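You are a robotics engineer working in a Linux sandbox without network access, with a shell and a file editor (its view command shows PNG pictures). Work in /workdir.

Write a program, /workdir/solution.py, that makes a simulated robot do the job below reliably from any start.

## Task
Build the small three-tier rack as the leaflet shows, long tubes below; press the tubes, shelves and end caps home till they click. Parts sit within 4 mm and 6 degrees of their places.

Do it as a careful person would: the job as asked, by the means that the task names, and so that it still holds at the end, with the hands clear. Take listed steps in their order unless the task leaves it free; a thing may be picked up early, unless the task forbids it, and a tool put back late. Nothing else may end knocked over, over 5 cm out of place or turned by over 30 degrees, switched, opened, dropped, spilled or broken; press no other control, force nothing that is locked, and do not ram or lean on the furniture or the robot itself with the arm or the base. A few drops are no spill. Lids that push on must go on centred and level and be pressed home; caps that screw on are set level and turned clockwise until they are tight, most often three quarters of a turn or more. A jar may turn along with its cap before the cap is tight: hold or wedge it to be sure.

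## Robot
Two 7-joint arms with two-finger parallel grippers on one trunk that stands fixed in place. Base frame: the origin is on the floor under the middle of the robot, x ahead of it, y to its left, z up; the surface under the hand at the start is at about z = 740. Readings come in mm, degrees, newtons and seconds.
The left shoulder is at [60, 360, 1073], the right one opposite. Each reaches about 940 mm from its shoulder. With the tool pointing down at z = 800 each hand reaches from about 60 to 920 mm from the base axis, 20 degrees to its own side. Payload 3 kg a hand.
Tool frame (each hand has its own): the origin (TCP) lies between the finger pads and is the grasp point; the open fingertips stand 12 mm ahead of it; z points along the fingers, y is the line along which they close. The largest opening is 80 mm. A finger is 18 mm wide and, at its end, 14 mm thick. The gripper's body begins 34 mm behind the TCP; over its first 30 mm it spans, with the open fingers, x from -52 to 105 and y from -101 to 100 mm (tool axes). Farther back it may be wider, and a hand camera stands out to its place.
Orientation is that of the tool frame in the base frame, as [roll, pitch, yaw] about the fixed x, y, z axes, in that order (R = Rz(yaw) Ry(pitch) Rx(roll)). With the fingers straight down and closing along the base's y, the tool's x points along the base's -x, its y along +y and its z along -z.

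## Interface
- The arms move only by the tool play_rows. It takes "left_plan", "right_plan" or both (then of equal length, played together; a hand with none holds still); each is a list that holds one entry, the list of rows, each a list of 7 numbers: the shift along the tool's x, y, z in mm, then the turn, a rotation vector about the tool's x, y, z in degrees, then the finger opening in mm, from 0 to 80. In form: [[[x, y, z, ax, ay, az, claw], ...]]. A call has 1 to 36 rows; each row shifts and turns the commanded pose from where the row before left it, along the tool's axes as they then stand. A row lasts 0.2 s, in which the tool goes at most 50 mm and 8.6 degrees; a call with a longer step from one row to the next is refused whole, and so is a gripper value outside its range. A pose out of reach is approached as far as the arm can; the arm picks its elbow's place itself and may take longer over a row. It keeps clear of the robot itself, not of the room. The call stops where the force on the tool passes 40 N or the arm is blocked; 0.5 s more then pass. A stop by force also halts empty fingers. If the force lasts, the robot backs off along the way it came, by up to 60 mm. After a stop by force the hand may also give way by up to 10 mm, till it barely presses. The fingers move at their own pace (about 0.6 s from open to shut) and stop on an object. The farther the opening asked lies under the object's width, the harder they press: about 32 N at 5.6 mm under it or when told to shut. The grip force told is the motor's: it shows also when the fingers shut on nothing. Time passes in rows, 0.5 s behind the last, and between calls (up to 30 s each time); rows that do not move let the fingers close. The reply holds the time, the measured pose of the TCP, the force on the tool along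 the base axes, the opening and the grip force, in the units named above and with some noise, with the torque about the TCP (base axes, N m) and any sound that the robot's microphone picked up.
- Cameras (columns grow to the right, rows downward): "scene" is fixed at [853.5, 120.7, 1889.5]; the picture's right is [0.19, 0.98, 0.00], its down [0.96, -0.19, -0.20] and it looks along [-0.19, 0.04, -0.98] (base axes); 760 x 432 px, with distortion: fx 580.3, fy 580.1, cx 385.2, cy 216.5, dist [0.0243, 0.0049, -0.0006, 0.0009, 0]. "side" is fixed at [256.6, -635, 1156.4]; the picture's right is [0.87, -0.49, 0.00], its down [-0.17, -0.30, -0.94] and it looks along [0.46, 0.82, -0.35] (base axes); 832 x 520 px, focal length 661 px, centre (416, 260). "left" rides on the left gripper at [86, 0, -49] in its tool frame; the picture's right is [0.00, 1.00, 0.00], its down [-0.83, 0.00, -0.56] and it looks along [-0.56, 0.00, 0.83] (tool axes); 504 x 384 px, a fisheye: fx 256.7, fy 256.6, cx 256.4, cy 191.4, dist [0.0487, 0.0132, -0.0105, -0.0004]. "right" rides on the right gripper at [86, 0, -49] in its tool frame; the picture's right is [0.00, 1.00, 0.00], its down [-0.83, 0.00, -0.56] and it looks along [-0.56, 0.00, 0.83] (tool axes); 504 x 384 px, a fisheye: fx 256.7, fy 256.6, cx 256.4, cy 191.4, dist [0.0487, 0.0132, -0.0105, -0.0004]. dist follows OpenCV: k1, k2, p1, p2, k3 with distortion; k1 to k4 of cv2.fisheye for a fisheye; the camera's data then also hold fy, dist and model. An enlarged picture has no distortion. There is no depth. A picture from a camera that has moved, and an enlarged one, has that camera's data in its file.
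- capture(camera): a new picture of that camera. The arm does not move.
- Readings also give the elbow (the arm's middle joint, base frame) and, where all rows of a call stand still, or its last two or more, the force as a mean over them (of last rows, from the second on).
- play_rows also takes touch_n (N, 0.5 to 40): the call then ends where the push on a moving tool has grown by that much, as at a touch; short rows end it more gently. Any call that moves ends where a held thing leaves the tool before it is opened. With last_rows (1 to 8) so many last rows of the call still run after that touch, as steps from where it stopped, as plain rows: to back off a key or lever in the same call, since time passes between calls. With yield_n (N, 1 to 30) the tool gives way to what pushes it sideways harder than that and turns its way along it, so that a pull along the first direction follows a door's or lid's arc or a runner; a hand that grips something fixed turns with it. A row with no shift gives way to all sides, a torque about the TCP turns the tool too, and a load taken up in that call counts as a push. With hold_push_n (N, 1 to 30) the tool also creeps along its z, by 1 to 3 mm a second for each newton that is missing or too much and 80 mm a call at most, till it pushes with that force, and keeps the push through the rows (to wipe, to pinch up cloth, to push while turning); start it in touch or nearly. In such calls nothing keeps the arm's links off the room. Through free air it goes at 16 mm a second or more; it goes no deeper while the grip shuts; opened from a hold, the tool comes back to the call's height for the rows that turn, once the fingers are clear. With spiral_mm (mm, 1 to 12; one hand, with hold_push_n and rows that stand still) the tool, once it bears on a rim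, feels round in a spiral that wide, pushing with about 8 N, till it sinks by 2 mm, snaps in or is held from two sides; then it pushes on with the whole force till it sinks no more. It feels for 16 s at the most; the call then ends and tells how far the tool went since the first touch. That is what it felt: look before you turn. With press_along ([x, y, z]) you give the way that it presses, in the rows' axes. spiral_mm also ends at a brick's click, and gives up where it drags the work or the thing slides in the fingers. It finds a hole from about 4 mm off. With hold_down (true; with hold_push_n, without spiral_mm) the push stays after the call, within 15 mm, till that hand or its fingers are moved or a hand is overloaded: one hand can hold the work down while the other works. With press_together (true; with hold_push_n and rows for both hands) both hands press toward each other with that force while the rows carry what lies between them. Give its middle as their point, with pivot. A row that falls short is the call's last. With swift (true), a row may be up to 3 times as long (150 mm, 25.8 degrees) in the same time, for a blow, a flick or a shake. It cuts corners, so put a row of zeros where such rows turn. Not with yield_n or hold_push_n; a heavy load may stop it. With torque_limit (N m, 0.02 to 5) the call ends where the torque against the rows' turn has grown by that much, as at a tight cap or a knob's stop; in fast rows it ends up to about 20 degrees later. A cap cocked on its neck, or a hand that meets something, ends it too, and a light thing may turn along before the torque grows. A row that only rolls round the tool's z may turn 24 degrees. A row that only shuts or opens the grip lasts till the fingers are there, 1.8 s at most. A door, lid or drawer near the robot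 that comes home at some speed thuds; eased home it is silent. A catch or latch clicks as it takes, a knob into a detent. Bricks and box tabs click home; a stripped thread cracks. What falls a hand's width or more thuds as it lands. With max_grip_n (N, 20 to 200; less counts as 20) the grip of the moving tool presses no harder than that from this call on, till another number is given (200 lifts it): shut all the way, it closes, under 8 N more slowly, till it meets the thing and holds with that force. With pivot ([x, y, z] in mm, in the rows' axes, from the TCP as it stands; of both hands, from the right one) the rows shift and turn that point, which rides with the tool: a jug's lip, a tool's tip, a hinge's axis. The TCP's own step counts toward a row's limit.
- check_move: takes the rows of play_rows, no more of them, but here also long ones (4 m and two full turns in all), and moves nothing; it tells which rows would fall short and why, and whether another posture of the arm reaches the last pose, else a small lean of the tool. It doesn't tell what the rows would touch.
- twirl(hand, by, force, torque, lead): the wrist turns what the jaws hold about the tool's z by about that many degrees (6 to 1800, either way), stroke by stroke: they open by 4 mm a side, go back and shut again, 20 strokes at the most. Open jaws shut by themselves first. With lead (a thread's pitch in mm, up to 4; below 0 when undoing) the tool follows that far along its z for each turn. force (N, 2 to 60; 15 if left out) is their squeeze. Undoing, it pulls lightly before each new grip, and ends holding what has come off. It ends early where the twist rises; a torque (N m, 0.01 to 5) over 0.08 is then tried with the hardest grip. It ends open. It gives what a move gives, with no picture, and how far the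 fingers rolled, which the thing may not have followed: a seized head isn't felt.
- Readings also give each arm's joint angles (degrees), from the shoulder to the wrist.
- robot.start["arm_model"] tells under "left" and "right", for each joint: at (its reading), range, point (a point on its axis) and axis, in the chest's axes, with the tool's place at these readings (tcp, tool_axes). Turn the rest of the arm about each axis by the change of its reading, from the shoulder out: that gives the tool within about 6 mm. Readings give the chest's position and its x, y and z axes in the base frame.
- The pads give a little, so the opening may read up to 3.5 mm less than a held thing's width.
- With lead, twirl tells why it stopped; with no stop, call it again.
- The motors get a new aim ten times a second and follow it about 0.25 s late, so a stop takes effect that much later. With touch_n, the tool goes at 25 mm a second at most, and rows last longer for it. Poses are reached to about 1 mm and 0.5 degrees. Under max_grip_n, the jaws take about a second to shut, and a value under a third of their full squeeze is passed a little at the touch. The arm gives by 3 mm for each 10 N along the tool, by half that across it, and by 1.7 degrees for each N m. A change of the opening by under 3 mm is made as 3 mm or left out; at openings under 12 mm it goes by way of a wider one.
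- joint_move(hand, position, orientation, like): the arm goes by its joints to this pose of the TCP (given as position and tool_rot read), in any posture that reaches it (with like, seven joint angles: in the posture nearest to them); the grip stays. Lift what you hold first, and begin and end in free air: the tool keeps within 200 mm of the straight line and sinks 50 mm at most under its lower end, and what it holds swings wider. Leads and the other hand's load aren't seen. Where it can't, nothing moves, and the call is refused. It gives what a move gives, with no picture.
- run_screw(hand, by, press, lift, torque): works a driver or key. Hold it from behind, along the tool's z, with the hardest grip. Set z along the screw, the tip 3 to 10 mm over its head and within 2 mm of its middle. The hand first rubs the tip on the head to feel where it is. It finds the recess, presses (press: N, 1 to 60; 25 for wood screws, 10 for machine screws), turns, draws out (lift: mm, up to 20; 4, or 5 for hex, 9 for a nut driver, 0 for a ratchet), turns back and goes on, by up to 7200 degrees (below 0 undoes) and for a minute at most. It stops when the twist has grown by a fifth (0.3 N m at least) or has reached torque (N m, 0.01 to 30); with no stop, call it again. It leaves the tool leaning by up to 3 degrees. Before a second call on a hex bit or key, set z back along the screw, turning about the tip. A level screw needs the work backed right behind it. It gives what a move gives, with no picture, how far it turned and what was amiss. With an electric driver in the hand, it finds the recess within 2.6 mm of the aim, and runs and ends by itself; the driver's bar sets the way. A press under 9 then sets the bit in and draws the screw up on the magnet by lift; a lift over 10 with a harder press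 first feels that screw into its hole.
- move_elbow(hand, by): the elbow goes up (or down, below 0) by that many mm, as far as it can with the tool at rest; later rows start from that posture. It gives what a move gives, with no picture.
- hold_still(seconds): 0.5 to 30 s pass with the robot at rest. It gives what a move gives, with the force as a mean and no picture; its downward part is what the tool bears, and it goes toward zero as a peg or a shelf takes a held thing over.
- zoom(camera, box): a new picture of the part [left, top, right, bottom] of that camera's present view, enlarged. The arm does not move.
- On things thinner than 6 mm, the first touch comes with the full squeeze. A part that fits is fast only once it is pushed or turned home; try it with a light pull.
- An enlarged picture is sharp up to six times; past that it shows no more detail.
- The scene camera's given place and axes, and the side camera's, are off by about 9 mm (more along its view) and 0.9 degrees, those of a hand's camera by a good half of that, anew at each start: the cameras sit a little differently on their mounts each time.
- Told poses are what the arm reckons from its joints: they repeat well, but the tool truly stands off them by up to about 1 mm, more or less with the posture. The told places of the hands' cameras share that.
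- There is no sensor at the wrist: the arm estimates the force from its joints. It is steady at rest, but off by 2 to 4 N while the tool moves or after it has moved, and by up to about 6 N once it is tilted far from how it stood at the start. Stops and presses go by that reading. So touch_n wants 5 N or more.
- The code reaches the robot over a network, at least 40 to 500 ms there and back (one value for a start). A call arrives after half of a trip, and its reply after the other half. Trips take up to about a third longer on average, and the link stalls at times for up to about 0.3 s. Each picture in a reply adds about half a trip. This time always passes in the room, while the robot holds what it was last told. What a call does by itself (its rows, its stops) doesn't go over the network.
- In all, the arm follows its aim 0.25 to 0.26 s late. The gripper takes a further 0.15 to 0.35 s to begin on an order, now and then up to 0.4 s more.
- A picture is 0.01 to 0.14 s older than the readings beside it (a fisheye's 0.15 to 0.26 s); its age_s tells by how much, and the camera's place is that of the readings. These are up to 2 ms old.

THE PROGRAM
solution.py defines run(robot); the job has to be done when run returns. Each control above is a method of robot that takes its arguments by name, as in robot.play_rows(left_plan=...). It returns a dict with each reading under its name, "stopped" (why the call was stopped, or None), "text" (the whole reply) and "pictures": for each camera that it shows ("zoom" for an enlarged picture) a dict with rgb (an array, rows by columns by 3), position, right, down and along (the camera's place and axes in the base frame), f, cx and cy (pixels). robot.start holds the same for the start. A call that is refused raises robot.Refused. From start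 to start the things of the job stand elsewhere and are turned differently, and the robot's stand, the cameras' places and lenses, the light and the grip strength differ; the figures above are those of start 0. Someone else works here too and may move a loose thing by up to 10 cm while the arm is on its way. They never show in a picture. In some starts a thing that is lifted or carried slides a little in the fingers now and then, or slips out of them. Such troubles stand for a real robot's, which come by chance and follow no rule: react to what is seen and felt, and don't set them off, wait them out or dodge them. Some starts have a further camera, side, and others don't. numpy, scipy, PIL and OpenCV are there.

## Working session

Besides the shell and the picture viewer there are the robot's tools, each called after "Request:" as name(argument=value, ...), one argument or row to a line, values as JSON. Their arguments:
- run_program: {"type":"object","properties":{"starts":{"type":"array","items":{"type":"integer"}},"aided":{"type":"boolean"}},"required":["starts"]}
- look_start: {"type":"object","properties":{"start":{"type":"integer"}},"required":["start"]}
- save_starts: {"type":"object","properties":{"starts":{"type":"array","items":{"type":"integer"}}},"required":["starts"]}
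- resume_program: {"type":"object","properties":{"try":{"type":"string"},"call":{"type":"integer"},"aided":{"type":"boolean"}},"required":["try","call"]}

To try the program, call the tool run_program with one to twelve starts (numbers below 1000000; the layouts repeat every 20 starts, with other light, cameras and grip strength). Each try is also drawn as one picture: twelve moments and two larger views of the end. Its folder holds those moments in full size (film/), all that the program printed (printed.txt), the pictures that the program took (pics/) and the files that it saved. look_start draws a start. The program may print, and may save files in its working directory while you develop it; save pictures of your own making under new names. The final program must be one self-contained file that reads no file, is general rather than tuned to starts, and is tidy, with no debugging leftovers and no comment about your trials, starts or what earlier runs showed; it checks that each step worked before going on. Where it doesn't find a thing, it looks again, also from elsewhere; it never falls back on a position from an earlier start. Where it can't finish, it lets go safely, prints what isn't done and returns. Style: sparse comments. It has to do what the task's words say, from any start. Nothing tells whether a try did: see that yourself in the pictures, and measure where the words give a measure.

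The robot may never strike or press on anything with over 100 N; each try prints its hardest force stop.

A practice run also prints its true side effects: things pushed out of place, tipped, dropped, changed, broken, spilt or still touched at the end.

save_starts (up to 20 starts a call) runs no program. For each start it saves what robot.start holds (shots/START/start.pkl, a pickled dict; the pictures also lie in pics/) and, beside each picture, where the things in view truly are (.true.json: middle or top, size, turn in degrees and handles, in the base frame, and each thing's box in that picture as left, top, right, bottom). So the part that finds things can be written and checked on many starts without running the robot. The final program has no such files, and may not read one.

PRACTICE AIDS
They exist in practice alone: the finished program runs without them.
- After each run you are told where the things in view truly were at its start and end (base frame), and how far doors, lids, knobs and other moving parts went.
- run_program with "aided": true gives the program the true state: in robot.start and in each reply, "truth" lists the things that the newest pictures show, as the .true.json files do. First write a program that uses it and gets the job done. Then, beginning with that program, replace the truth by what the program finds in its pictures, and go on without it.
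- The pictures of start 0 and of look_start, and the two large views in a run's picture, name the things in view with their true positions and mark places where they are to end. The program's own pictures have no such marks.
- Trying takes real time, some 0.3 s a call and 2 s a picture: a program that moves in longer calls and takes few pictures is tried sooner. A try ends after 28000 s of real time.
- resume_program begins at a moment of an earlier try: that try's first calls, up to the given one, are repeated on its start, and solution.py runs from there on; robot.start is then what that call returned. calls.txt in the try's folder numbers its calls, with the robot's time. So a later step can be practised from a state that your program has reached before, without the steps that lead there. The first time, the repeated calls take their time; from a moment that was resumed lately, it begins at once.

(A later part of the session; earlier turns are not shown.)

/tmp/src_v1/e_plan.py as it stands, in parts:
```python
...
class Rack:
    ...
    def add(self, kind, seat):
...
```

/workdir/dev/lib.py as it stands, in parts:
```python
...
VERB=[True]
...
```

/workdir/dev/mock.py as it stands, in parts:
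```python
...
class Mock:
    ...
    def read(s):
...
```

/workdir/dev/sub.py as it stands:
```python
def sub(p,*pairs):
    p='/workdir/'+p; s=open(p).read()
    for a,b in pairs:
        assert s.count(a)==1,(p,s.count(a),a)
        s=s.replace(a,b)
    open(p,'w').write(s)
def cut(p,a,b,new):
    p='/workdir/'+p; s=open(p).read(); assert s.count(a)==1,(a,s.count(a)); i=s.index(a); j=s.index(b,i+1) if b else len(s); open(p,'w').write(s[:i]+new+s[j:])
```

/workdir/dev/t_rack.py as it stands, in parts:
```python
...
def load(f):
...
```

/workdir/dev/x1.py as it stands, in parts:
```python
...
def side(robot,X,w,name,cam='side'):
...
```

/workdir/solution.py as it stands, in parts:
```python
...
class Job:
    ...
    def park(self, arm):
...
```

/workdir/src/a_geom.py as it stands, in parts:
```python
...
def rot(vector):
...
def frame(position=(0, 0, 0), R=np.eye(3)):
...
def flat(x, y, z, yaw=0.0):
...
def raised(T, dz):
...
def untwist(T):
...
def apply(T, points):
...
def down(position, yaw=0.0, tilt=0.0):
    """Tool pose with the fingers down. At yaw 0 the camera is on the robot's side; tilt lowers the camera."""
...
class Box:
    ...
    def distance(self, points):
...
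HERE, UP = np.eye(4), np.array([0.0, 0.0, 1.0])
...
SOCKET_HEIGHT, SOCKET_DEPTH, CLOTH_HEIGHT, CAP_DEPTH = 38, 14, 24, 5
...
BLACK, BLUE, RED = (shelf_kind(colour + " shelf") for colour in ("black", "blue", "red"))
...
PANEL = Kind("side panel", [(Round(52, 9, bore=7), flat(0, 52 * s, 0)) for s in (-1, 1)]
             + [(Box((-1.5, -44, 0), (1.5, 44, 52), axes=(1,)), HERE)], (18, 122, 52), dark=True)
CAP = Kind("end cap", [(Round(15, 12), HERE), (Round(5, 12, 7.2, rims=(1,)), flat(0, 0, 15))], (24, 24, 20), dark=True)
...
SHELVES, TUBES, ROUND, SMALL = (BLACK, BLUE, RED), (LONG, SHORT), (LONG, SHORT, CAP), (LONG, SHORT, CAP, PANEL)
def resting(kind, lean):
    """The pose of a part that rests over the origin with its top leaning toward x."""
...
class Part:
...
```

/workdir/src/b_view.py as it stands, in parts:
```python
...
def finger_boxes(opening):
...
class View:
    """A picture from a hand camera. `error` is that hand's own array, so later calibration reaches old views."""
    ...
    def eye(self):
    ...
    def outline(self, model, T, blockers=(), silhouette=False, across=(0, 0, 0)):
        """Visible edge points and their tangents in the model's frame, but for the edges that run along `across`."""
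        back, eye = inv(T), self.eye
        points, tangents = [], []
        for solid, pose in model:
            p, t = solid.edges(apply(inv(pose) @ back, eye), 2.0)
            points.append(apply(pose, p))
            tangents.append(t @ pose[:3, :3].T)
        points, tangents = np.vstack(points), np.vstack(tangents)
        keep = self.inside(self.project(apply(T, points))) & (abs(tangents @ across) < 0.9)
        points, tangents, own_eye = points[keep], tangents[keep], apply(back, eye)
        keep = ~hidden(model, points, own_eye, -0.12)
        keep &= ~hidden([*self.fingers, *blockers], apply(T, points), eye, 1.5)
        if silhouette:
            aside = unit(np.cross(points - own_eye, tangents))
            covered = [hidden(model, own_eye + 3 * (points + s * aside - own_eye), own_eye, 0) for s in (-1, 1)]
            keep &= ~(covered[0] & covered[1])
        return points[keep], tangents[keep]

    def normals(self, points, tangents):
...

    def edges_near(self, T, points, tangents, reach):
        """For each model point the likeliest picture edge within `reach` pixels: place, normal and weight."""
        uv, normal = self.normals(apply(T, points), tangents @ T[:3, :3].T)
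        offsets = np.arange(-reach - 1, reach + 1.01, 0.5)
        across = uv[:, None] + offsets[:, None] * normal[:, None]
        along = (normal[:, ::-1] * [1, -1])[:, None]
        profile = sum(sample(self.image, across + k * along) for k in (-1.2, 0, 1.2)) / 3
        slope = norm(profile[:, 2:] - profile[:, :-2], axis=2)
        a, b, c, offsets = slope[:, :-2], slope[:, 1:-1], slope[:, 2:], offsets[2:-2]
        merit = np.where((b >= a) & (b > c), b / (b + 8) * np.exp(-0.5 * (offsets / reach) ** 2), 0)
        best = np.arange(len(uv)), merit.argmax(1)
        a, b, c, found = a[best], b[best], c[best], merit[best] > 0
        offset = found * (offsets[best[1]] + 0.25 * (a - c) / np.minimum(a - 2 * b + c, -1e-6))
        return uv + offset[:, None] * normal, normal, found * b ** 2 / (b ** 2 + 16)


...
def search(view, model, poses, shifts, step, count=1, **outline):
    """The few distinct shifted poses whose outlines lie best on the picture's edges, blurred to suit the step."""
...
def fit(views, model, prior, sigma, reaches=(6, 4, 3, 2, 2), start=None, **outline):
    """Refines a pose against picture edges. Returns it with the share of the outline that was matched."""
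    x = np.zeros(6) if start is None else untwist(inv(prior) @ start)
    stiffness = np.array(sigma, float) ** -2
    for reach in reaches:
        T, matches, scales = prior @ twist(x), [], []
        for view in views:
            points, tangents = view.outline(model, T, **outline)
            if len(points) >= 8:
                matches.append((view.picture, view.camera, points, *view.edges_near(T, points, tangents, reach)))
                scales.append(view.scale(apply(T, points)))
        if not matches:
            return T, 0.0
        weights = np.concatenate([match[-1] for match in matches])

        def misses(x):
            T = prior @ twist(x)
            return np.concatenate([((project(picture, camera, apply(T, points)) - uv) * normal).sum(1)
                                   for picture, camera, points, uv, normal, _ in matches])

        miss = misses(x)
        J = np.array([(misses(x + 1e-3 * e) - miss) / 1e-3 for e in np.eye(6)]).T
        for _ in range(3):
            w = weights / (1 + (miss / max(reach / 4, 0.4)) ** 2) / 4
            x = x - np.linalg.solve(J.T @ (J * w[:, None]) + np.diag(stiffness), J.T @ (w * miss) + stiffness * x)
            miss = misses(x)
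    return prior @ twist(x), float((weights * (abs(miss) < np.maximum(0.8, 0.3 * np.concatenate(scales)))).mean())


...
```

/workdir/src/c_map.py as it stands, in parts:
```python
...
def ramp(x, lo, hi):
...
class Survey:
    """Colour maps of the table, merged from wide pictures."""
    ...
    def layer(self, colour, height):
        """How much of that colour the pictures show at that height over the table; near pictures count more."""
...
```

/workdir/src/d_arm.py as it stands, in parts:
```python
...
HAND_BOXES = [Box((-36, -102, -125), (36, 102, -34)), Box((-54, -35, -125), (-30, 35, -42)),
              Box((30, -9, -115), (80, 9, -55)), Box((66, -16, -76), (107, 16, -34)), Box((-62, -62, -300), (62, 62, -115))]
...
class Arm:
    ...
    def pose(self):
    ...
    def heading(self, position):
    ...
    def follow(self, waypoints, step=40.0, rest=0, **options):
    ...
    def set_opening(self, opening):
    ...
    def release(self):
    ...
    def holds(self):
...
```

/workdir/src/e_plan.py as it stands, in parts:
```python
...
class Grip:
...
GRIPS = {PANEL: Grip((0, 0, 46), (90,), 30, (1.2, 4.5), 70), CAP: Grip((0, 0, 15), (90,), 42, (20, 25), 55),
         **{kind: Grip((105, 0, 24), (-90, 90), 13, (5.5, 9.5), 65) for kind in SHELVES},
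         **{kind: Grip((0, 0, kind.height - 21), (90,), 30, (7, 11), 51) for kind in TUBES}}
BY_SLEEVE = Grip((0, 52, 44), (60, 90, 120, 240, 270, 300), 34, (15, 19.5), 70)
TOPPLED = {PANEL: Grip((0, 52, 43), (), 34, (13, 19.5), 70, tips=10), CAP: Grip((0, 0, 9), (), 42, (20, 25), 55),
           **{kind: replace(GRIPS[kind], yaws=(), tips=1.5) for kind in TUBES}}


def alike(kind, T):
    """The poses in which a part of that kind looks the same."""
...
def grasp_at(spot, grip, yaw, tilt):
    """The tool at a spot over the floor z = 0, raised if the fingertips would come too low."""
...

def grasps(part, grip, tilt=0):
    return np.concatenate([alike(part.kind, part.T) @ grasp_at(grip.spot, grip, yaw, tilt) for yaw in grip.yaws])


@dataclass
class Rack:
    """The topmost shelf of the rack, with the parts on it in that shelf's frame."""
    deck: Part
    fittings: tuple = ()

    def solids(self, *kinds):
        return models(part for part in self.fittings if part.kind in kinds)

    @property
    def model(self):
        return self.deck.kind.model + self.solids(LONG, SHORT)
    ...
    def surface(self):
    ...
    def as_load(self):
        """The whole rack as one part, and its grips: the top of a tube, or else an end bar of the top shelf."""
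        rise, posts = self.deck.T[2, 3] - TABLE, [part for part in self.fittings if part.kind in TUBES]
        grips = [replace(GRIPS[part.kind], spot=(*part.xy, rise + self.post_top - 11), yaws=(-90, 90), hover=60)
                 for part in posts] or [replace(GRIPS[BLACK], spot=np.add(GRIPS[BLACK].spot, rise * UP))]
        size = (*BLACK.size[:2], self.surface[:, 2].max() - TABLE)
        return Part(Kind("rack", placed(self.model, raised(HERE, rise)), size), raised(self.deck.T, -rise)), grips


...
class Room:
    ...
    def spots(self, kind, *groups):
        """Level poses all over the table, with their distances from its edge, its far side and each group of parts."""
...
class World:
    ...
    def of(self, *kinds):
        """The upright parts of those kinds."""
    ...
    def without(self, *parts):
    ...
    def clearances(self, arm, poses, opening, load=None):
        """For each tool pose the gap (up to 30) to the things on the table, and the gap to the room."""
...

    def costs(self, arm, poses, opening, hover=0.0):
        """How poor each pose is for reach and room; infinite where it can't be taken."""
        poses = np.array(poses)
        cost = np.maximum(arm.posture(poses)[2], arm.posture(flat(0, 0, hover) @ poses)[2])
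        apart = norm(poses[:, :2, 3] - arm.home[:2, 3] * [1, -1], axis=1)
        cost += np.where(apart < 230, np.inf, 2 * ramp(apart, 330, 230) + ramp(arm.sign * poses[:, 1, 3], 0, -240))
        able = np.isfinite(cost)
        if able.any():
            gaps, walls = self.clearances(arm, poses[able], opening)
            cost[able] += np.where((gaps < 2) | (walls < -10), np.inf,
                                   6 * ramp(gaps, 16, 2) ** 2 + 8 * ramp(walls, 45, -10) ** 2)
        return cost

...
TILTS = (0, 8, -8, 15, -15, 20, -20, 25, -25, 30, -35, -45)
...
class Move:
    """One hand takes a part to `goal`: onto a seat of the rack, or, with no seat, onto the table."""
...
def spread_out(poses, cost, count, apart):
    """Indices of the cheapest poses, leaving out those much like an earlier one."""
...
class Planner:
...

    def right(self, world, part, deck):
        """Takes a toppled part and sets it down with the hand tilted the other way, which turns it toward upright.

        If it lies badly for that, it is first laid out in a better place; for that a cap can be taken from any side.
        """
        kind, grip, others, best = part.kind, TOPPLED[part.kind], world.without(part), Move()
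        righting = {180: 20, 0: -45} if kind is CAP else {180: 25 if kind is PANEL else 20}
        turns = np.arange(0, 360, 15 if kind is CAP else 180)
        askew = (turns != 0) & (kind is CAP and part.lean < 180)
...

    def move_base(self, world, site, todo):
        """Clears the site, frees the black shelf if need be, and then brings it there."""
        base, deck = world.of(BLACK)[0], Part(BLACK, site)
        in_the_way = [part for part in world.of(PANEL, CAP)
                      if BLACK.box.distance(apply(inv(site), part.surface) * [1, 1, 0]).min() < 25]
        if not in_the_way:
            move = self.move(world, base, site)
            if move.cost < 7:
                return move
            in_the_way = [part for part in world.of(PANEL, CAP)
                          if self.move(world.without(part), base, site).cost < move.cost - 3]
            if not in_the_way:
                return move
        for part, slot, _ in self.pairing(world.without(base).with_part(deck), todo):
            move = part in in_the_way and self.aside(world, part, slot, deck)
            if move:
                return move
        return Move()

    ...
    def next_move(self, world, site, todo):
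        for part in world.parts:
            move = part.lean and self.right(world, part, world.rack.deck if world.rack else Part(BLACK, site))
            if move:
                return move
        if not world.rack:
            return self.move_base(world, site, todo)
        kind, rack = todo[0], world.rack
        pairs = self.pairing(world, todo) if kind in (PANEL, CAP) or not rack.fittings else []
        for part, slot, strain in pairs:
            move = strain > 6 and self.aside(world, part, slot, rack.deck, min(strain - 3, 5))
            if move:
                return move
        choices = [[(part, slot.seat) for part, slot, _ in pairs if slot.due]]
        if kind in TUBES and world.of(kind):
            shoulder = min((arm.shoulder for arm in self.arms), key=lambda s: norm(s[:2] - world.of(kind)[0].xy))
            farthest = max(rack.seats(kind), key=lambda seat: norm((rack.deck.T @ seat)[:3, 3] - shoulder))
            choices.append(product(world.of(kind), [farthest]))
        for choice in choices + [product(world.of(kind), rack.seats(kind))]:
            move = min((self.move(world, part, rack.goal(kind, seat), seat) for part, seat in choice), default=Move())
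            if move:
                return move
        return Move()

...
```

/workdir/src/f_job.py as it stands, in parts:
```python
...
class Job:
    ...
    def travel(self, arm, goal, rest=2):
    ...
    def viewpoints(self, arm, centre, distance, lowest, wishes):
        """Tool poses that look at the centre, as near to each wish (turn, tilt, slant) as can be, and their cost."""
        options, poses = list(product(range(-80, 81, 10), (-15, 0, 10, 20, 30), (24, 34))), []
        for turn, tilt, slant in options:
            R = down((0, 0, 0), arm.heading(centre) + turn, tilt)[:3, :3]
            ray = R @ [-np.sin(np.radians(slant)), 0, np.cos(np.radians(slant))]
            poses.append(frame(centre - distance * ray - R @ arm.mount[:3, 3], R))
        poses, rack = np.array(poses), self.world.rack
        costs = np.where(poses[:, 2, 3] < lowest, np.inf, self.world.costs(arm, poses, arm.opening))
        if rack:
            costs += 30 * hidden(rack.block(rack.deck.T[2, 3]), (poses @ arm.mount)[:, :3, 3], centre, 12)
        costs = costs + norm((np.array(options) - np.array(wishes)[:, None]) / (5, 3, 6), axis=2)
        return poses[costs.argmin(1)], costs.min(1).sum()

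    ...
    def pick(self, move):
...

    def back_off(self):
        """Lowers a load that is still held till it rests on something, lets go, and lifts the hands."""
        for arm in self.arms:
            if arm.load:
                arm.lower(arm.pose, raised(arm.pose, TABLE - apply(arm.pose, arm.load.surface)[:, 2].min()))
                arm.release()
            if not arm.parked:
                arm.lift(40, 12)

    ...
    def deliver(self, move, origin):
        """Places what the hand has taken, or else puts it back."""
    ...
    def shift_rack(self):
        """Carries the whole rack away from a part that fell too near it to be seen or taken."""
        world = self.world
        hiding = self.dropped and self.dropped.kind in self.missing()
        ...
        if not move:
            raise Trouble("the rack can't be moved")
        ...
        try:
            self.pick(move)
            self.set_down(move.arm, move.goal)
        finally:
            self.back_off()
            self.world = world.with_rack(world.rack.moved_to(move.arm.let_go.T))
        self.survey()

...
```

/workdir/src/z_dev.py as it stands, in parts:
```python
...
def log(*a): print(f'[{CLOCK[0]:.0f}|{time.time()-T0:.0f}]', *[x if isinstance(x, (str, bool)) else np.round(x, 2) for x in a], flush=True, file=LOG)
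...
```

```bash
cd /workdir && cat > /tmp/p.py <<'E'
exec(open('/workdir/dev/sub.py').read())
sub('src/e_plan.py',
('''TOPPLED = {PANEL: Grip((0, 52, 43), (), 34, (13, 19.5), 70, tips=10), CAP: Grip((0, 0, 9), (), 42, (20, 25), 55),
           **{kind: replace(GRIPS[kind], yaws=(), tips=1.5) for kind in TUBES}}
''','''TOPPLED = {PANEL: Grip((0, 52, 26), (), 68, (47, 54), 75), CAP: Grip((0, 0, 9), (), 42, (20, 25), 55),
           **{kind: replace(GRIPS[kind], yaws=(), tips=1.5) for kind in TUBES}}
MEETING_PLACE = (480, 0, 1100)
'''),
('''def grasps(part, grip, tilt=0):
    return np.concatenate([alike(part.kind, part.T) @ grasp_at(grip.spot, grip, yaw, tilt) for yaw in grip.yaws])
''','''def grasps(part, grip, tilt=0):
    poses = alike(part.kind, part.T) if part.kind in GRIPS else part.T[None]
    return np.concatenate([poses @ grasp_at(grip.spot, grip, yaw, tilt) for yaw in grip.yaws])


def meeting(giver, held):
    """Where the hands meet in a V to pass on a panel that was taken lying: the giver's, the taker's and its pose."""
    middle = raised(HERE, PANEL.height / 2)
    leaning = frame(MEETING_PLACE, rot([45 * giver.sign, 0, 0])) @ inv(middle)
    panel = leaning @ flat(0, 0, 0, 90)
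    giving = min((panel @ middle @ frame(R=rot(turn)) @ inv(held @ middle) for turn in 180 * np.eye(4, 3)),
                 key=lambda tool: tool[0, 0] + tool[2, 2])
    away = np.sign(MEETING_PLACE[0] - giving[0, 3])
    return giving, leaning @ down((15 * away, 0, 45), 0, -20 * away), panel
'''),
('''        grips = [replace(GRIPS[part.kind], spot=(*part.xy, rise + self.post_top - 11), yaws=(-90, 90), hover=60)
                 for part in posts] or [replace(GRIPS[BLACK], spot=np.add(GRIPS[BLACK].spot, rise * UP))]
''','''        grips = [replace(GRIPS[part.kind], spot=(*part.xy, rise + self.post_top - 11), yaws=(-90, 90), hover=60)
                 for part in posts] or [replace(GRIPS[BLACK], spot=(x, 0, rise + CLOTH_HEIGHT)) for x in (-105, 105)]
'''),
('''    def costs(self, arm, poses, opening, hover=0.0):''','''    def costs(self, arm, poses, opening, hover=0.0, margin=0.0):'''),
('''            gaps, walls = self.clearances(arm, poses[able], opening)
''','''            gaps, walls = self.clearances(arm, poses[able], opening)
            walls -= margin
'''))
cut('src/e_plan.py','    def right(self, world, part, deck):','    def move_base','''    def open_places(self, world, part, deck, arm, turns):
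        """Level poses in the open within easy reach, turned from the arm's heading, and how poor each is."""
        spots, (edge, far, apart) = world.room.spots(CAP, world.parts + [deck])
        margin = np.minimum(apart, edge) - max(part.kind.size) / 2
        cost = np.where(margin < 20, np.inf, 4 * ramp(margin, 90, 20) + norm(spots[:, :2, 3] - part.xy, axis=1) / 400)
        reach = norm(spots[:, :2, 3] - arm.shoulder[:2], axis=1)
        near = list(spread_out(spots, cost + abs(reach - 460) / 70, 30, 40)) or [0]
        places = [spots[k] @ flat(0, 0, 0, arm.heading(spots[k, :3, 3]) + turn) for k in near for turn in turns]
        return np.array(places), np.repeat(cost[near], len(turns))

    def right_panel(self, world, part, deck):
        """One hand takes a lying panel by the ends of a sleeve; the other takes it over and stands it up."""
        grip, others, best = TOPPLED[PANEL], world.without(part), Move()
        for giver, taker in (self.arms, self.arms[::-1]):
            options = [(yaw, tilt) for yaw in (-90, 90) for tilt in ((0, 10, 20, 30) if yaw < 0 else (-10, -20, -35))]
            tools = np.array([part.stand @ flat(0, 0, 0, turn) @ grasp_at((0, grip.spot[1], 0), grip, yaw, tilt)
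                              for turn in (0, 180) for yaw, tilt in options])
            taking = others.costs(giver, tools, grip.opening, grip.hover) + [abs(tilt) / 10 for _, tilt in options] * 2
            if taking.min() < best.cost:
                grasp = tools[taking.argmin()]
                _, tool, panel = meeting(giver, inv(grasp) @ part.T)
                places, cost = self.open_places(others, part, deck, taker, (60, 90, 120))
                tools = places @ inv(panel) @ tool
                cost += others.costs(taker, tools, GRIPS[PANEL].opening, 50)
                best = min(best, Move(taking.min() + cost.min(), giver, part, grip, grasp, places[cost.argmin()]))
        return best

    def right(self, world, part, deck):
        """Takes a toppled cap or tube and sets it down with the hand tilted the other way, which turns it upright.

        If it lies badly for that, it is first laid out in a better place; for that a cap can be taken from any side.
        """
        kind, grip, others, best = part.kind, TOPPLED[part.kind], world.without(part), Move()
        righting = {180: 20, 0: -45} if kind is CAP else {180: 20}
        turns = np.arange(0, 360, 15 if kind is CAP else 180)
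        askew = (turns != 0) & (kind is CAP and part.lean < 180)
        rest, stands = resting(kind, part.lean), np.array([part.stand @ flat(0, 0, 0, turn) for turn in turns])
        for tilt, yaw, arm in product((None, *TILTS), righting, self.arms):
            spot = apply(rest, grip.spot)
            final = grasp_at(spot, grip, yaw, righting[yaw])
            if tilt is None:
                grasp, lean, extra = final, part.lean - (65 if kind is CAP else 90), np.where(askew, np.inf, 0)
            else:
                grasp, lean, extra = grasp_at(spot, grip, yaw, tilt), part.lean, 8 + abs(tilt) / 8 + 8 * askew
            taking = others.costs(arm, stands @ grasp, grip.opening, grip.hover) + extra
            if taking.min() < best.cost:
                places, placing = self.open_places(others, part, deck, arm, np.array([-15, 0, 15]) - yaw)
                tools = places @ resting(kind, lean) @ inv(rest) @ grasp
                placing += others.costs(arm, tools, grip.opening, 50)
                placing += 0 if tilt is None else others.costs(arm, places @ final, grip.opening, grip.hover)
                stand = stands[taking.argmin()]
                best = min(best, Move(taking.min() + placing.min(), arm, part, grip, stand @ grasp,
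                                      tools[placing.argmin()] @ inv(stand @ grasp) @ part.T))
        return best

''')
sub('src/e_plan.py',
('''            move = part.lean and self.right(world, part, world.rack.deck if world.rack else Part(BLACK, site))
''','''            right = self.right_panel if part.kind is PANEL else self.right
            move = part.lean and right(world, part, world.rack.deck if world.rack else Part(BLACK, site))
'''),
('''        in_the_way = [part for part in world.of(PANEL, CAP)
                      if BLACK.box.distance''','''        in_the_way = [part for part in world.parts if part.kind in SMALL
                      and BLACK.box.distance'''))
sub('src/f_job.py',
('self.world.costs(arm, poses, arm.opening))','self.world.costs(arm, poses, arm.opening, margin=30))'),
('''    def back_off(self):''','''    def hand_over(self, move):
        """Passes a panel that was taken lying to the other hand, which can stand it up. Returns the rest of the move."""
        giver, taker = move.arm, self.arms[1 - self.arms.index(move.arm)]
        giving, taking, panel = meeting(giver, giver.load.T)
        upright, back = down(MEETING_PLACE), flat(0, 0, -60)
        self.travel(giver, upright, rest=0)
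        giver.follow([giving])
        taker.grip, taker.opening, taker.knocked = GRIPS[PANEL], 36, True
        taker.follow([taking @ back])
        try:
            if not taker.follow([taking], 5, touch_n=8):
                taker.set_opening(0)
            log('handover', taker.read('grip_width'), taker.read('force'), untwist(inv(taking) @ taker.pose), untwist(inv(giving) @ giver.pose))
            if taker.holds():
                taker.taken = inv(taker.pose) @ panel
                taker.load = Part(PANEL, taker.taken)
                giver.release()
        finally:
            holder, other = (taker, giver) if taker.load else (giver, taker)
            other.set_opening(other.grip.opening)
            other.follow([other.pose @ back, other.home], 25)
            holder.follow([upright])
        return replace(move, arm=holder, goal=move.goal if holder is taker else move.part.T)

    def back_off(self):'''),
('''            self.pick(move)
            return self.deliver(move, move.part.T)
''','''            self.pick(move)
            if move.grip is TOPPLED[PANEL]:
                move = self.hand_over(move)
            return self.deliver(move, move.goal if move.part.lean else move.part.T)
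'''))
E
python3 /tmp/p.py
cat > dev/t_meet.py <<'E'
import sys; sys.argv=['x']; __name__='m'
exec(open('/workdir/dev/mock.py').read())
job=Job(Mock()); g=TOPPLED[PANEL]; part=Part(PANEL,resting(PANEL,90))
def gap(A,oa,B,ob):
    P=np.vstack([b.surface(4) for b in HAND_BOXES+finger_boxes(oa)])
    return min(b.distance(apply(inv(B)@A,P)).min() for b in HAND_BOXES+finger_boxes(ob))
for arm in job.arms:
  for yaw,tilt in [(-90,t) for t in (0,10,20,30)]+[(90,t) for t in (-10,-20,-35)]:
    G=grasp_at((0,52,0),g,yaw,tilt); a,b,p=meeting(arm,inv(G)@part.T)
    own=min(x.distance(apply(inv(b)@p,PANEL.surface)).min() for x in HAND_BOXES)
    print(arm.side,yaw,tilt,a[:3,3],a[:3,2],b[:3,3],b[:3,2],'gap',[round(gap(a,68,b@flat(0,0,-d),36)) for d in (0,20,40,60)],[round(gap(a@flat(0,0,-d),68,b,3)) for d in (20,40,60)],round(own))
E
python3 dev/t_meet.py
```

```text
left -90 0 [ 428.      3.89 1103.89] [-0.   -0.71 -0.71] [ 495.    -13.44 1113.44] [-0.34  0.66 -0.66] gap [6, 16, 23, 34] [9, 9, 9] 13
left -90 10 [ 428.      4.87 1104.87] [ 0.17 -0.7  -0.7 ] [ 495.    -13.44 1113.44] [-0.34  0.66 -0.66] gap [13, 22, 29, 40] [19, 22, 26] 13
left -90 20 [ 428.      5.55 1105.55] [ 0.34 -0.66 -0.66] [ 495.    -13.44 1113.44] [-0.34  0.66 -0.66] gap [15, 22, 33, 47] [27, 36, 44] 13
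left -90 30 [ 428.      5.93 1105.93] [ 0.5  -0.61 -0.61] [ 495.    -13.44 1113.44] [-0.34  0.66 -0.66] gap [16, 20, 33, 50] [27, 37, 49] 13
left 90 -10 [ 532.      4.87 1104.87] [-0.17 -0.7  -0.7 ] [ 465.    -13.44 1113.44] [ 0.34  0.66 -0.66] gap [12, 14, 23, 40] [19, 22, 26] 13
left 90 -20 [ 532.      5.55 1105.55] [-0.34 -0.66 -0.66] [ 465.    -13.44 1113.44] [ 0.34  0.66 -0.66] gap [19, 23, 31, 46] [29, 36, 44] 13
left 90 -35 [ 532.    6. 1106.] [-0.57 -0.58 -0.58] [ 465.    -13.44 1113.44] [ 0.34  0.66 -0.66] gap [30, 35, 43, 56] [39, 48, 60] 13
right -90 0 [ 428.     -3.89 1103.89] [ 0.    0.71 -0.71] [ 495.     13.44 1113.44] [-0.34 -0.66 -0.66] gap [6, 16, 23, 34] [9, 9, 9] 13
right -90 10 [ 428.     -4.87 1104.87] [ 0.17  0.7  -0.7 ] [ 495.     13.44 1113.44] [-0.34 -0.66 -0.66] gap [13, 22, 29, 40] [19, 22, 26] 13
right -90 20 [ 428.     -5.55 1105.55] [ 0.34  0.66 -0.66] [ 495.     13.44 1113.44] [-0.34 -0.66 -0.66] gap [15, 22, 33, 47] [27, 36, 44] 13
right -90 30 [ 428.     -5.93 1105.93] [ 0.5   0.61 -0.61] [ 495.     13.44 1113.44] [-0.34 -0.66 -0.66] gap [16, 20, 33, 50] [27, 37, 49] 13
right 90 -10 [ 532.     -4.87 1104.87] [-0.17  0.7  -0.7 ] [ 465.     13.44 1113.44] [ 0.34 -0.66 -0.66] gap [12, 14, 23, 40] [19, 22, 26] 13
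right 90 -20 [ 532.     -5.55 1105.55] [-0.34  0.66 -0.66] [ 465.     13.44 1113.44] [ 0.34 -0.66 -0.66] gap [19, 23, 31, 46] [29, 36, 44] 13
right 90 -35 [ 532.   -6. 1106.] [-0.57  0.58 -0.58] [ 465.     13.44 1113.44] [ 0.34 -0.66 -0.66] gap [30, 35, 43, 56] [39, 48, 60] 13
```

```bash
cd /workdir && python3 dev/build.py dev && cat >> solution.py <<'E'

def run(robot):
    job = Job(robot); g = TOPPLED[PANEL]; part = Part(PANEL, resting(PANEL, 90))
    for a in job.arms: job.park(a)
    for giver, taker in (job.arms, job.arms[::-1]):
        for yaw, tilt in [(-90, 0), (-90, 20), (90, -10), (90, -35)]:
            try:
                a, b, p = meeting(giver, inv(grasp_at((0, 52, 0), g, yaw, tilt)) @ part.T)
                giver.opening, taker.opening = 52, 36
                job.travel(giver, down(MEETING_PLACE), rest=0); giver.follow([a]); taker.follow([b @ flat(0, 0, -60)])
                t = taker.follow([b], 5, touch_n=8)
                print(giver.side, yaw, tilt, t, untwist(inv(a) @ giver.pose).round(1), untwist(inv(b) @ taker.pose).round(1), np.round(giver.read('joint angles')), np.round(taker.read('joint angles')), taker.read('force'), (taker.reading['stopped'] or '')[:150])
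                if tilt in (0, -35): robot.capture(camera=taker.side); robot.capture(camera='scene')
                giver.follow([giver.pose @ flat(0, 0, -60), giver.home], 25); taker.follow([down(MEETING_PLACE)])
            except Trouble as e: print(giver.side, yaw, tilt, 'TROUBLE', str(e)[:250])
            for x in job.arms: job.park(x)
E
```

```text
2019 lines
```

Request:
run_program(
  starts=[100],
  aided=true,
)

```text
start 100: the program ran to its end; ended at 231 s after 95 calls; force stops 0; side effects: none; picture: runs/034_start100/film.png
truly, at the start (base frame, mm): black rack shelf middle [721.0, 151.0, 759.0], turned -2.0 degrees; stiff side panel middle [493.0, -151.0, 766.0], turned -4.0 degrees; stiff side panel middle [591.0, -214.0, 766.0], turned -118.0 degrees; stiff side panel middle [682.0, -13.0, 766.0], turned -25.0 degrees; stiff side panel middle [645.0, -143.0, 766.0], turned 96.0 degrees; long rack tube middle [832.0, 13.0, 807.0], turned -85.0 degrees; long rack tube middle [836.0, -34.0, 807.0], turned -85.0 degrees; long rack tube middle [840.0, -82.0, 807.0], turned -85.0 degrees; long rack tube middle [844.0, -130.0, 807.0], turned -85.0 degrees; blue rack shelf middle [792.0, 553.0, 759.0], turned -85.0 degrees; short rack tube middle [784.0, 10.0, 790.0], turned -85.0 degrees; short rack tube middle [788.0, -38.0, 790.0], turned -85.0 degrees; short rack tube middle [792.0, -86.0, 790.0], turned -85.0 degrees; short rack tube middle [796.0, -134.0, 790.0], turned -85.0 degrees; red rack shelf middle [577.0, 608.0, 759.0], turned 128.0 degrees; end cap middle [553.0, 343.0, 750.0], turned 179.0 degrees
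truly, at the end (base frame, mm): black rack shelf middle [721.0, 151.0, 759.0], turned -2.0 degrees; stiff side panel middle [493.0, -151.0, 766.0], turned -4.0 degrees; stiff side panel middle [591.0, -214.0, 766.0], turned -118.0 degrees; stiff side panel middle [682.0, -13.0, 766.0], turned -25.0 degrees; stiff side panel middle [645.0, -143.0, 766.0], turned 96.0 degrees; long rack tube middle [832.0, 13.0, 807.0], turned -85.0 degrees; long rack tube middle [836.0, -34.0, 807.0], turned -85.0 degrees; long rack tube middle [840.0, -82.0, 807.0], turned -85.0 degrees; long rack tube middle [844.0, -130.0, 807.0], turned -85.0 degrees; blue rack shelf middle [792.0, 553.0, 759.0], turned -85.0 degrees; short rack tube middle [784.0, 10.0, 790.0], turned -85.0 degrees; short rack tube middle [788.0, -38.0, 790.0], turned -85.0 degrees; short rack tube middle [792.0, -86.0, 790.0], turned -85.0 degrees; short rack tube middle [796.0, -134.0, 790.0], turned -85.0 degrees; red rack shelf middle [577.0, 608.0, 759.0], turned 128.0 degrees; end cap middle [553.0, 343.0, 750.0], turned 179.0 degrees
left -90 0 False [ 0.  -0.8  0.1 -0.1 -0.3 -0. ] [0.6 1.1 1.4 0.2 0.1 0.2] [ 18. -18.  18. 140.  63.  46.  -6.] [ 26.   1.  -1. 117.  51.  74.  -4.] [-0.7, 0.8, 2.7] 
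left -90 20 False [-0.1 -1.  -0.3  0.1  0.3  0.2] [ 0.3 -0.3  0.4  0.1  0.3 -0.2] [ 25. -21.  21. 146.  76.  19. -10.] [ 15.   1.   9. 117.  51.  74.  -5.] [-1.4, 0.6, 2.7] 
left 90 -10 False [-0.3 -0.4 -0.2 -0.  -0.   0. ] [-0.   1.3 -0.1 -0.4 -0.3 -0. ] [ -2.   3.  29. 118.  52.  61.  -5.] [ 47. -17.  -3. 143.  65.  15.  -7.] [-1.0, -0.5, 4.8] 
left 90 -35 False [ 0.4  0.9 -1.  -0.1 -0.2  0. ] [ 0.3  0.3  0.2 -0.1  0.2 -0. ] [-25.  26.  56.  99.  31.  82.   7.] [ 61. -18. -17. 144.  57.  12.  -1.] [0.1, -2.7, 1.6] 
right -90 0 False [-0.3  0.2 -0.2  0.1  0.1  0.1] [-0.7  0.4  0.1  0.  -0.  -0. ] [ 19. -17.  16. 140.  63.  46.  -6.] [  8.   1.  17. 117.  51.  73.  -5.] [-0.1, -0.6, 1.3] 
right -90 20 False [-0.2  0.3 -0.6 -0.8 -0.2  0. ] [ 0.9  0.4 -0.1  0.2 -0.   0.1] [ 27. -21.  20. 146.  78.  18. -12.] [ 22.   1.   3. 118.  51.  73.  -5.] [-0.1, -0.3, 0.2] 
right 90 -10 False [ 0.6  0.6  0.7 -0.   0.3 -0.1] [-0.3 -0.8  0.8  0.   0.1 -0.2] [ -2.   3.  28. 118.  52.  61.  -5.] [ 57. -17. -13. 144.  59.  13.  -2.] [-1.3, -1.4, -0.2] 
right 90 -35 False [ 0.3  0.7  0.8  0.1  0.  -0.1] [-0.6 -0.5  0.8  0.3 -0.1 -0. ] [-23.  26.  53.  99.  32.  83.   6.] [ 29. -17.  14. 142.  71.  19. -10.] [-1.6, -0.5, -2.1]
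```

```bash
cd /workdir && sed -i 's/MEETING_PLACE = (480, 0, 1100)/MEETING_PLACE = (520, 0, 1100)/' src/e_plan.py; for s in 101 102 104; do ls runs/033_start$s | grep survey | tr '\n' ' '; echo; done; cat > dev/t_lie.py <<'E'
import sys; A=sys.argv[1:]; sys.argv=['x']; __name__='m'
exec(open('/workdir/dev/mock.py').read())
def load(f):
    vs,errs,T=pickle.load(open('/workdir/runs/'+f,'rb')); return [View(p,tool,80,errs[k]) for p,tool,k in vs]
if A:
  ims=[]
  for f in A:
    S=Survey(load(f)[:8]); im=np.dstack([S.layer('dark',h) for h in (9,26,44)]); ims.append(cv2.resize(np.uint8(im.clip(0,1)*255)[30:210,50:350][::-1,::-1],None,fx=2.4,fy=2.4))
  cv2.imwrite('/workdir/v/t.png',np.vstack([np.hstack(ims[i:i+2]) for i in range(0,len(ims),2)]))
E
awk -F'[][|]' '$2>=460 && $2<=520' runs/033_start102/log.txt | grep -E 'small side|WORLD' | cut -c1-200 | head -20
```

```text
survey000.pkl survey009.pkl survey011.pkl survey015.pkl survey019.pkl survey026.pkl survey032.pkl survey062.pkl survey068.pkl survey070.pkl survey073.pkl survey079.pkl survey085.pkl survey088.pkl survey092.pkl survey094.pkl survey101.pkl survey107.pkl survey109.pkl survey114.pkl survey118.pkl survey120.pkl survey125.pkl survey129.pkl survey131.pkl survey136.pkl survey142.pkl survey144.pkl 
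survey000.pkl survey009.pkl survey037.pkl survey045.pkl survey049.pkl survey055.pkl survey059.pkl survey063.pkl survey066.pkl survey072.pkl survey078.pkl 
survey000.pkl survey009.pkl survey011.pkl survey022.pkl survey023.pkl survey029.pkl survey044.pkl survey051.pkl survey057.pkl survey073.pkl survey077.pkl survey084.pkl survey102.pkl survey108.pkl survey113.pkl survey127.pkl survey139.pkl survey146.pkl survey166.pkl survey174.pkl 
[467|634] small side panel 0 0 [634. 311.] 104.0 0.87 0.46
[467|635] small side panel 0 0 [652. 314.] 104.0 0.56 0.27
[467|635] small side panel 0 0 [616. 305.] 108.0 0.55 0.22
[467|636] small side panel 0 0 [670. 320.] 104.0 0.5 0.18
[467|637] small side panel 0 0 [598. 299.] 108.0 0.49 0.14
[467|637] small side panel 0 0 [559. 284.] 112.0 0.45 0.26
[467|637] small side panel 0 0 [ 481. -139.] 0.0 0.44 0.34
[467|637] small side panel 0 0 [640. 356.] 52.0 0.43 0.4
[467|638] small side panel 0 0 [580. 293.] 108.0 0.43 0.17
[467|640] small side panel 90 0 [637. 320.] 104.0 0.59 0.13
[467|640] small side panel 90 0 [634. 302.] 104.0 0.49 0.21
[467|641] small side panel 90 0 [619. 314.] 104.0 0.48 0.17
[517|697] WORLD o045 [('red s', 440, 542), ('blue ', 656, 469), ('tube ', 686, -115), ('end c', 513, 274), ('end c', 470, 329), ('short', 679, -191), ('short', 668, -144), ('short', 657, -97), ('short
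```

```bash
cd /workdir && python3 dev/t_lie.py 033_start102/survey037.pkl 033_start101/survey019.pkl 033_start101/survey011.pkl 033_start104/survey011.pkl
```

```text
(no output)
```

View /workdir/v/t.png

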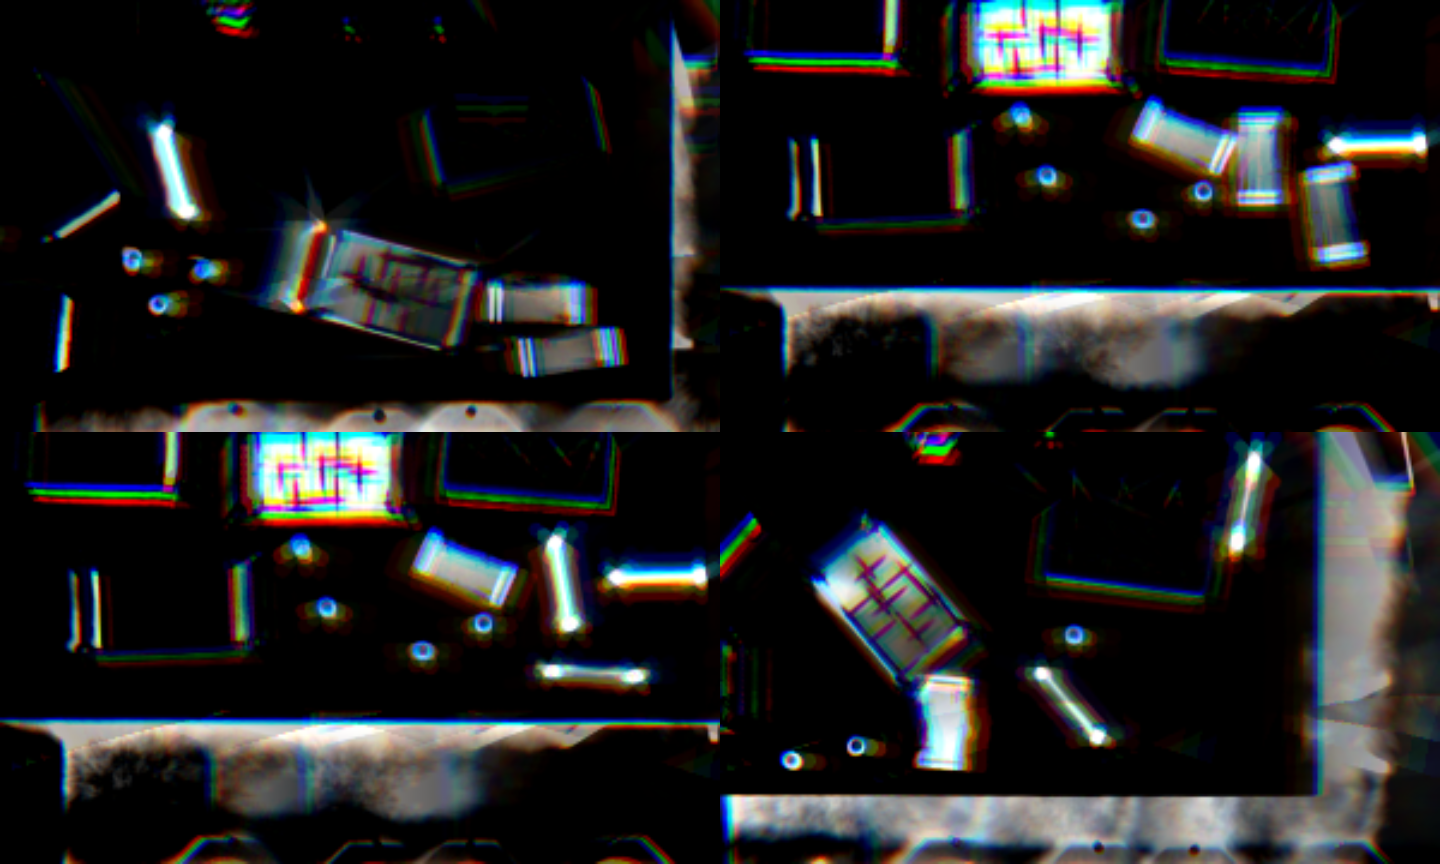

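```bash
cd /workdir && cat > /tmp/p.py <<'E'
exec(open('/workdir/dev/sub.py').read())
sub('src/b_view.py',
('''        """Visible edge points and their tangents in the model's frame, but for the edges that run along `across`."""
''','''        """Visible edge points and their tangents in the model's frame, but for the edges that run along `across`.

        The tangents of a silhouette all run the same way round.
        """
'''),
('''            keep &= ~(covered[0] & covered[1])
''','''            keep &= ~(covered[0] & covered[1])
            tangents[covered[0]] *= -1
'''),
('''    def edges_near(self, T, points, tangents, reach):
        """For each model point the likeliest picture edge within `reach` pixels: place, normal and weight."""
''','''    def edges_near(self, T, points, tangents, reach, dark=False):
        """For each model point the likeliest picture edge within `reach` pixels: place, normal and weight."""
'''),
('''        slope = norm(profile[:, 2:] - profile[:, :-2], axis=2)
''','''        change = profile[:, 2:] - profile[:, :-2]
        slope = norm(change, axis=2) * (change.sum(2) * SIGN > 0 if dark else 1)
'''),
('''                matches.append((view.picture, view.camera, points, *view.edges_near(T, points, tangents, reach)))
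''','''                edges = view.edges_near(T, points, tangents, reach, dark=outline.get("silhouette"))
                matches.append((view.picture, view.camera, points, *edges))
'''))
E
python3 /tmp/p.py; cat > dev/t_pol.py <<'E'
import sys; A=sys.argv[1:]; sys.argv=['x']
exec(open('/workdir/dev/lib.py').read()); VERB[0]=False
import re
def ld(f):
    p,tool,err,half,Ts=pickle.load(open(f,'rb')); return View(p,tool,2*abs(half+15),err),Ts[0]
_en=View.edges_near
def q(views,kind,T,sign,sil=True):
    global SIGN; SIGN=sign or 1
    View.edges_near=_en if sign else (lambda s,*a,dark=0:_en(s,*a))
    T2,qq=fit(views,kind.model,T,(3,3,.3,.02,.02,1),(4,3,2,2),silhouette=sil); return qq,norm(T2[:3,3]-T[:3,3])
rows=[]
for d in sorted(glob.glob('/workdir/runs/03[0-3]_*')):
    L=open(d+'/log.txt').read().splitlines()
    for i,l in enumerate(L):
        m=re.search(r'INSPECT (side panel|end cap) \w+ \S+ (\S+) (\[.*?\]) (\d+)',l)
        if m and os.path.exists(d+'/'+L[i-1].split()[-1]+'.pkl') and float(m[2])>.33:
            (v1,T),(v2,_)=[ld(d+'/'+L[i-k].split()[-1]+'.pkl') for k in (2,1)]; kind=PANEL if 'panel' in m[1] else CAP
            rows.append((kind.name[:3],float(m[2]),round(q([v1,v2],kind,T,1)[0],2),round(q([v1,v2],kind,T,-1)[0],2) if len(rows)<3 else 0,m[4],d[-8:],L[i-1].split()[-1][:4],l[l.rfind('T['):][:22] if ' T[' in l else ''))
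for k in ('end','sid'): print(k,' '.join(f'{r[1]}>{r[2]}'+(f'/{r[3]}' if r[3] else '')+f'({r[4]})' for r in sorted(rows) if r[0]==k))
pickle.dump(rows,open('/tmp/pol.pkl','wb'))
E
OMP_NUM_THREADS=1 python3 dev/t_pol.py
```

```text
end 0.34>0.13(90) 0.34>0.16(134) 0.34>0.22(90) 0.34>0.24(90) 0.34>0.33(90) 0.34>0.33(90) 0.35>0.13(90) 0.35>0.14(134) 0.35>0.15(90) 0.35>0.15(90) 0.35>0.16(90) 0.35>0.19(90) 0.35>0.21(90) 0.35>0.23(90) 0.35>0.23(90) 0.35>0.26(90) 0.35>0.28(180) 0.35>0.33(90) 0.35>0.34(90) 0.36>0.14(90) 0.36>0.15(134) 0.36>0.23(90) 0.36>0.28(180) 0.37>0.28(134) 0.37>0.28(90) 0.37>0.29(90) 0.37>0.3(180) 0.38>0.14(90) 0.38>0.2(90) 0.38>0.22(90) 0.38>0.23(90) 0.38>0.26(90) 0.38>0.35(90) 0.39>0.18(90) 0.39>0.23(90) 0.39>0.36(90) 0.4>0.17(90) 0.4>0.25(90) 0.4>0.38(90) 0.4>0.41(90) 0.41>0.13(90) 0.41>0.21(90) 0.41>0.28(90) 0.41>0.28(90) 0.42>0.21(90) 0.43>0.31(90) 0.45>0.24(90) 0.46>0.29(90) 0.49>0.43(0) 0.51>0.43(90) 0.51>0.62(90) 0.52>0.35(90) 0.56>0.37(180) 0.58>0.43(180) 0.59>0.33(180) 0.6>0.37(180) 0.61>0.43(180) 0.7>0.7(90) 0.72>0.49(180) 0.72>0.72(0) 0.75>0.61(90) 0.79>0.54(180) 0.81>0.69(0) 0.81>0.81(0) 0.82>0.8/0.03(0) 0.83>0.81(0) 0.89>0.85(0) 0.89>0.88(0) 0.9>0.83(0) 0.9>0.88(0) 0.93>0.92(0) 0.94>0.82(0)
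sid 0.34>0.27(90) 0.35>0.3(90) 0.35>0.35(90) 0.35>0.35(90) 0.37>0.27(0) 0.38>0.29(90) 0.38>0.29(90) 0.39>0.29(90) 0.39>0.36(0) 0.41>0.35(0) 0.43>0.32(0) 0.45>0.55(0) 0.45>0.56(0) 0.6>0.51(90) 0.61>0.62(90) 0.65>0.56(90) 0.66>0.59(90) 0.66>0.63(0) 0.66>0.63(90) 0.67>0.64(0) 0.68>0.56(90) 0.68>0.68(90) 0.7>0.64(90) 0.72>0.58(90) 0.72>0.62(90) 0.72>0.63(90) 0.72>0.64(90) 0.72>0.68/0.04(0) 0.72>0.69(0) 0.73>0.74(0) 0.74>0.63(90) 0.74>0.67(90) 0.74>0.69(90) 0.74>0.74(0) 0.74>0.74(0) 0.75>0.69(90) 0.75>0.74(0) 0.76>0.73/0.02(0) 0.76>0.81(90) 0.77>0.73(0) 0.77>0.77(90) 0.78>0.73(0) 0.78>0.75(0) 0.79>0.76(90) 0.79>0.76(90) 0.8>0.81(90) 0.81>0.79(0) 0.81>0.81(0) 0.82>0.82(90) 0.82>0.82(90) 0.83>0.82(90) 0.89>0.88(0) 0.92>0.89(90)
```

```bash
cd /workdir && sed -i 's/change.sum(2) \* SIGN > 0/change.sum(2) > 0/' src/b_view.py && python3 - <<'E'
import pickle,subprocess
rows=pickle.load(open('/tmp/pol.pkl','rb'))
sel=[r for r in sorted(rows) if (r[0]=='end' and .45<=r[1]<=.79) or (r[0]=='sid' and r[1]==.45)]
import glob
fs=[glob.glob(f'/workdir/runs/03*{r[5]}/{r[6]}_inspect.jpg')[-1] for r in sel][:16]
print([(r[1],r[2],r[4],r[5][-3:]) for r in sel])
subprocess.run(['python3','dev/tile.py','v/t.png','4','350',*fs])
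E
```

```text
[(0.45, 0.24, '90', '100'), (0.46, 0.29, '90', '100'), (0.49, 0.43, '0', 't88'), (0.51, 0.43, '90', '103'), (0.51, 0.62, '90', '103'), (0.52, 0.35, '90', '103'), (0.56, 0.37, '180', '104'), (0.58, 0.43, '180', '104'), (0.59, 0.33, '180', '104'), (0.6, 0.37, '180', '104'), (0.61, 0.43, '180', '104'), (0.7, 0.7, '90', '105'), (0.72, 0.49, '180', '104'), (0.72, 0.72, '0', 't92'), (0.75, 0.61, '90', '105'), (0.79, 0.54, '180', '104'), (0.45, 0.55, '0', '106'), (0.45, 0.56, '0', '106')]
```

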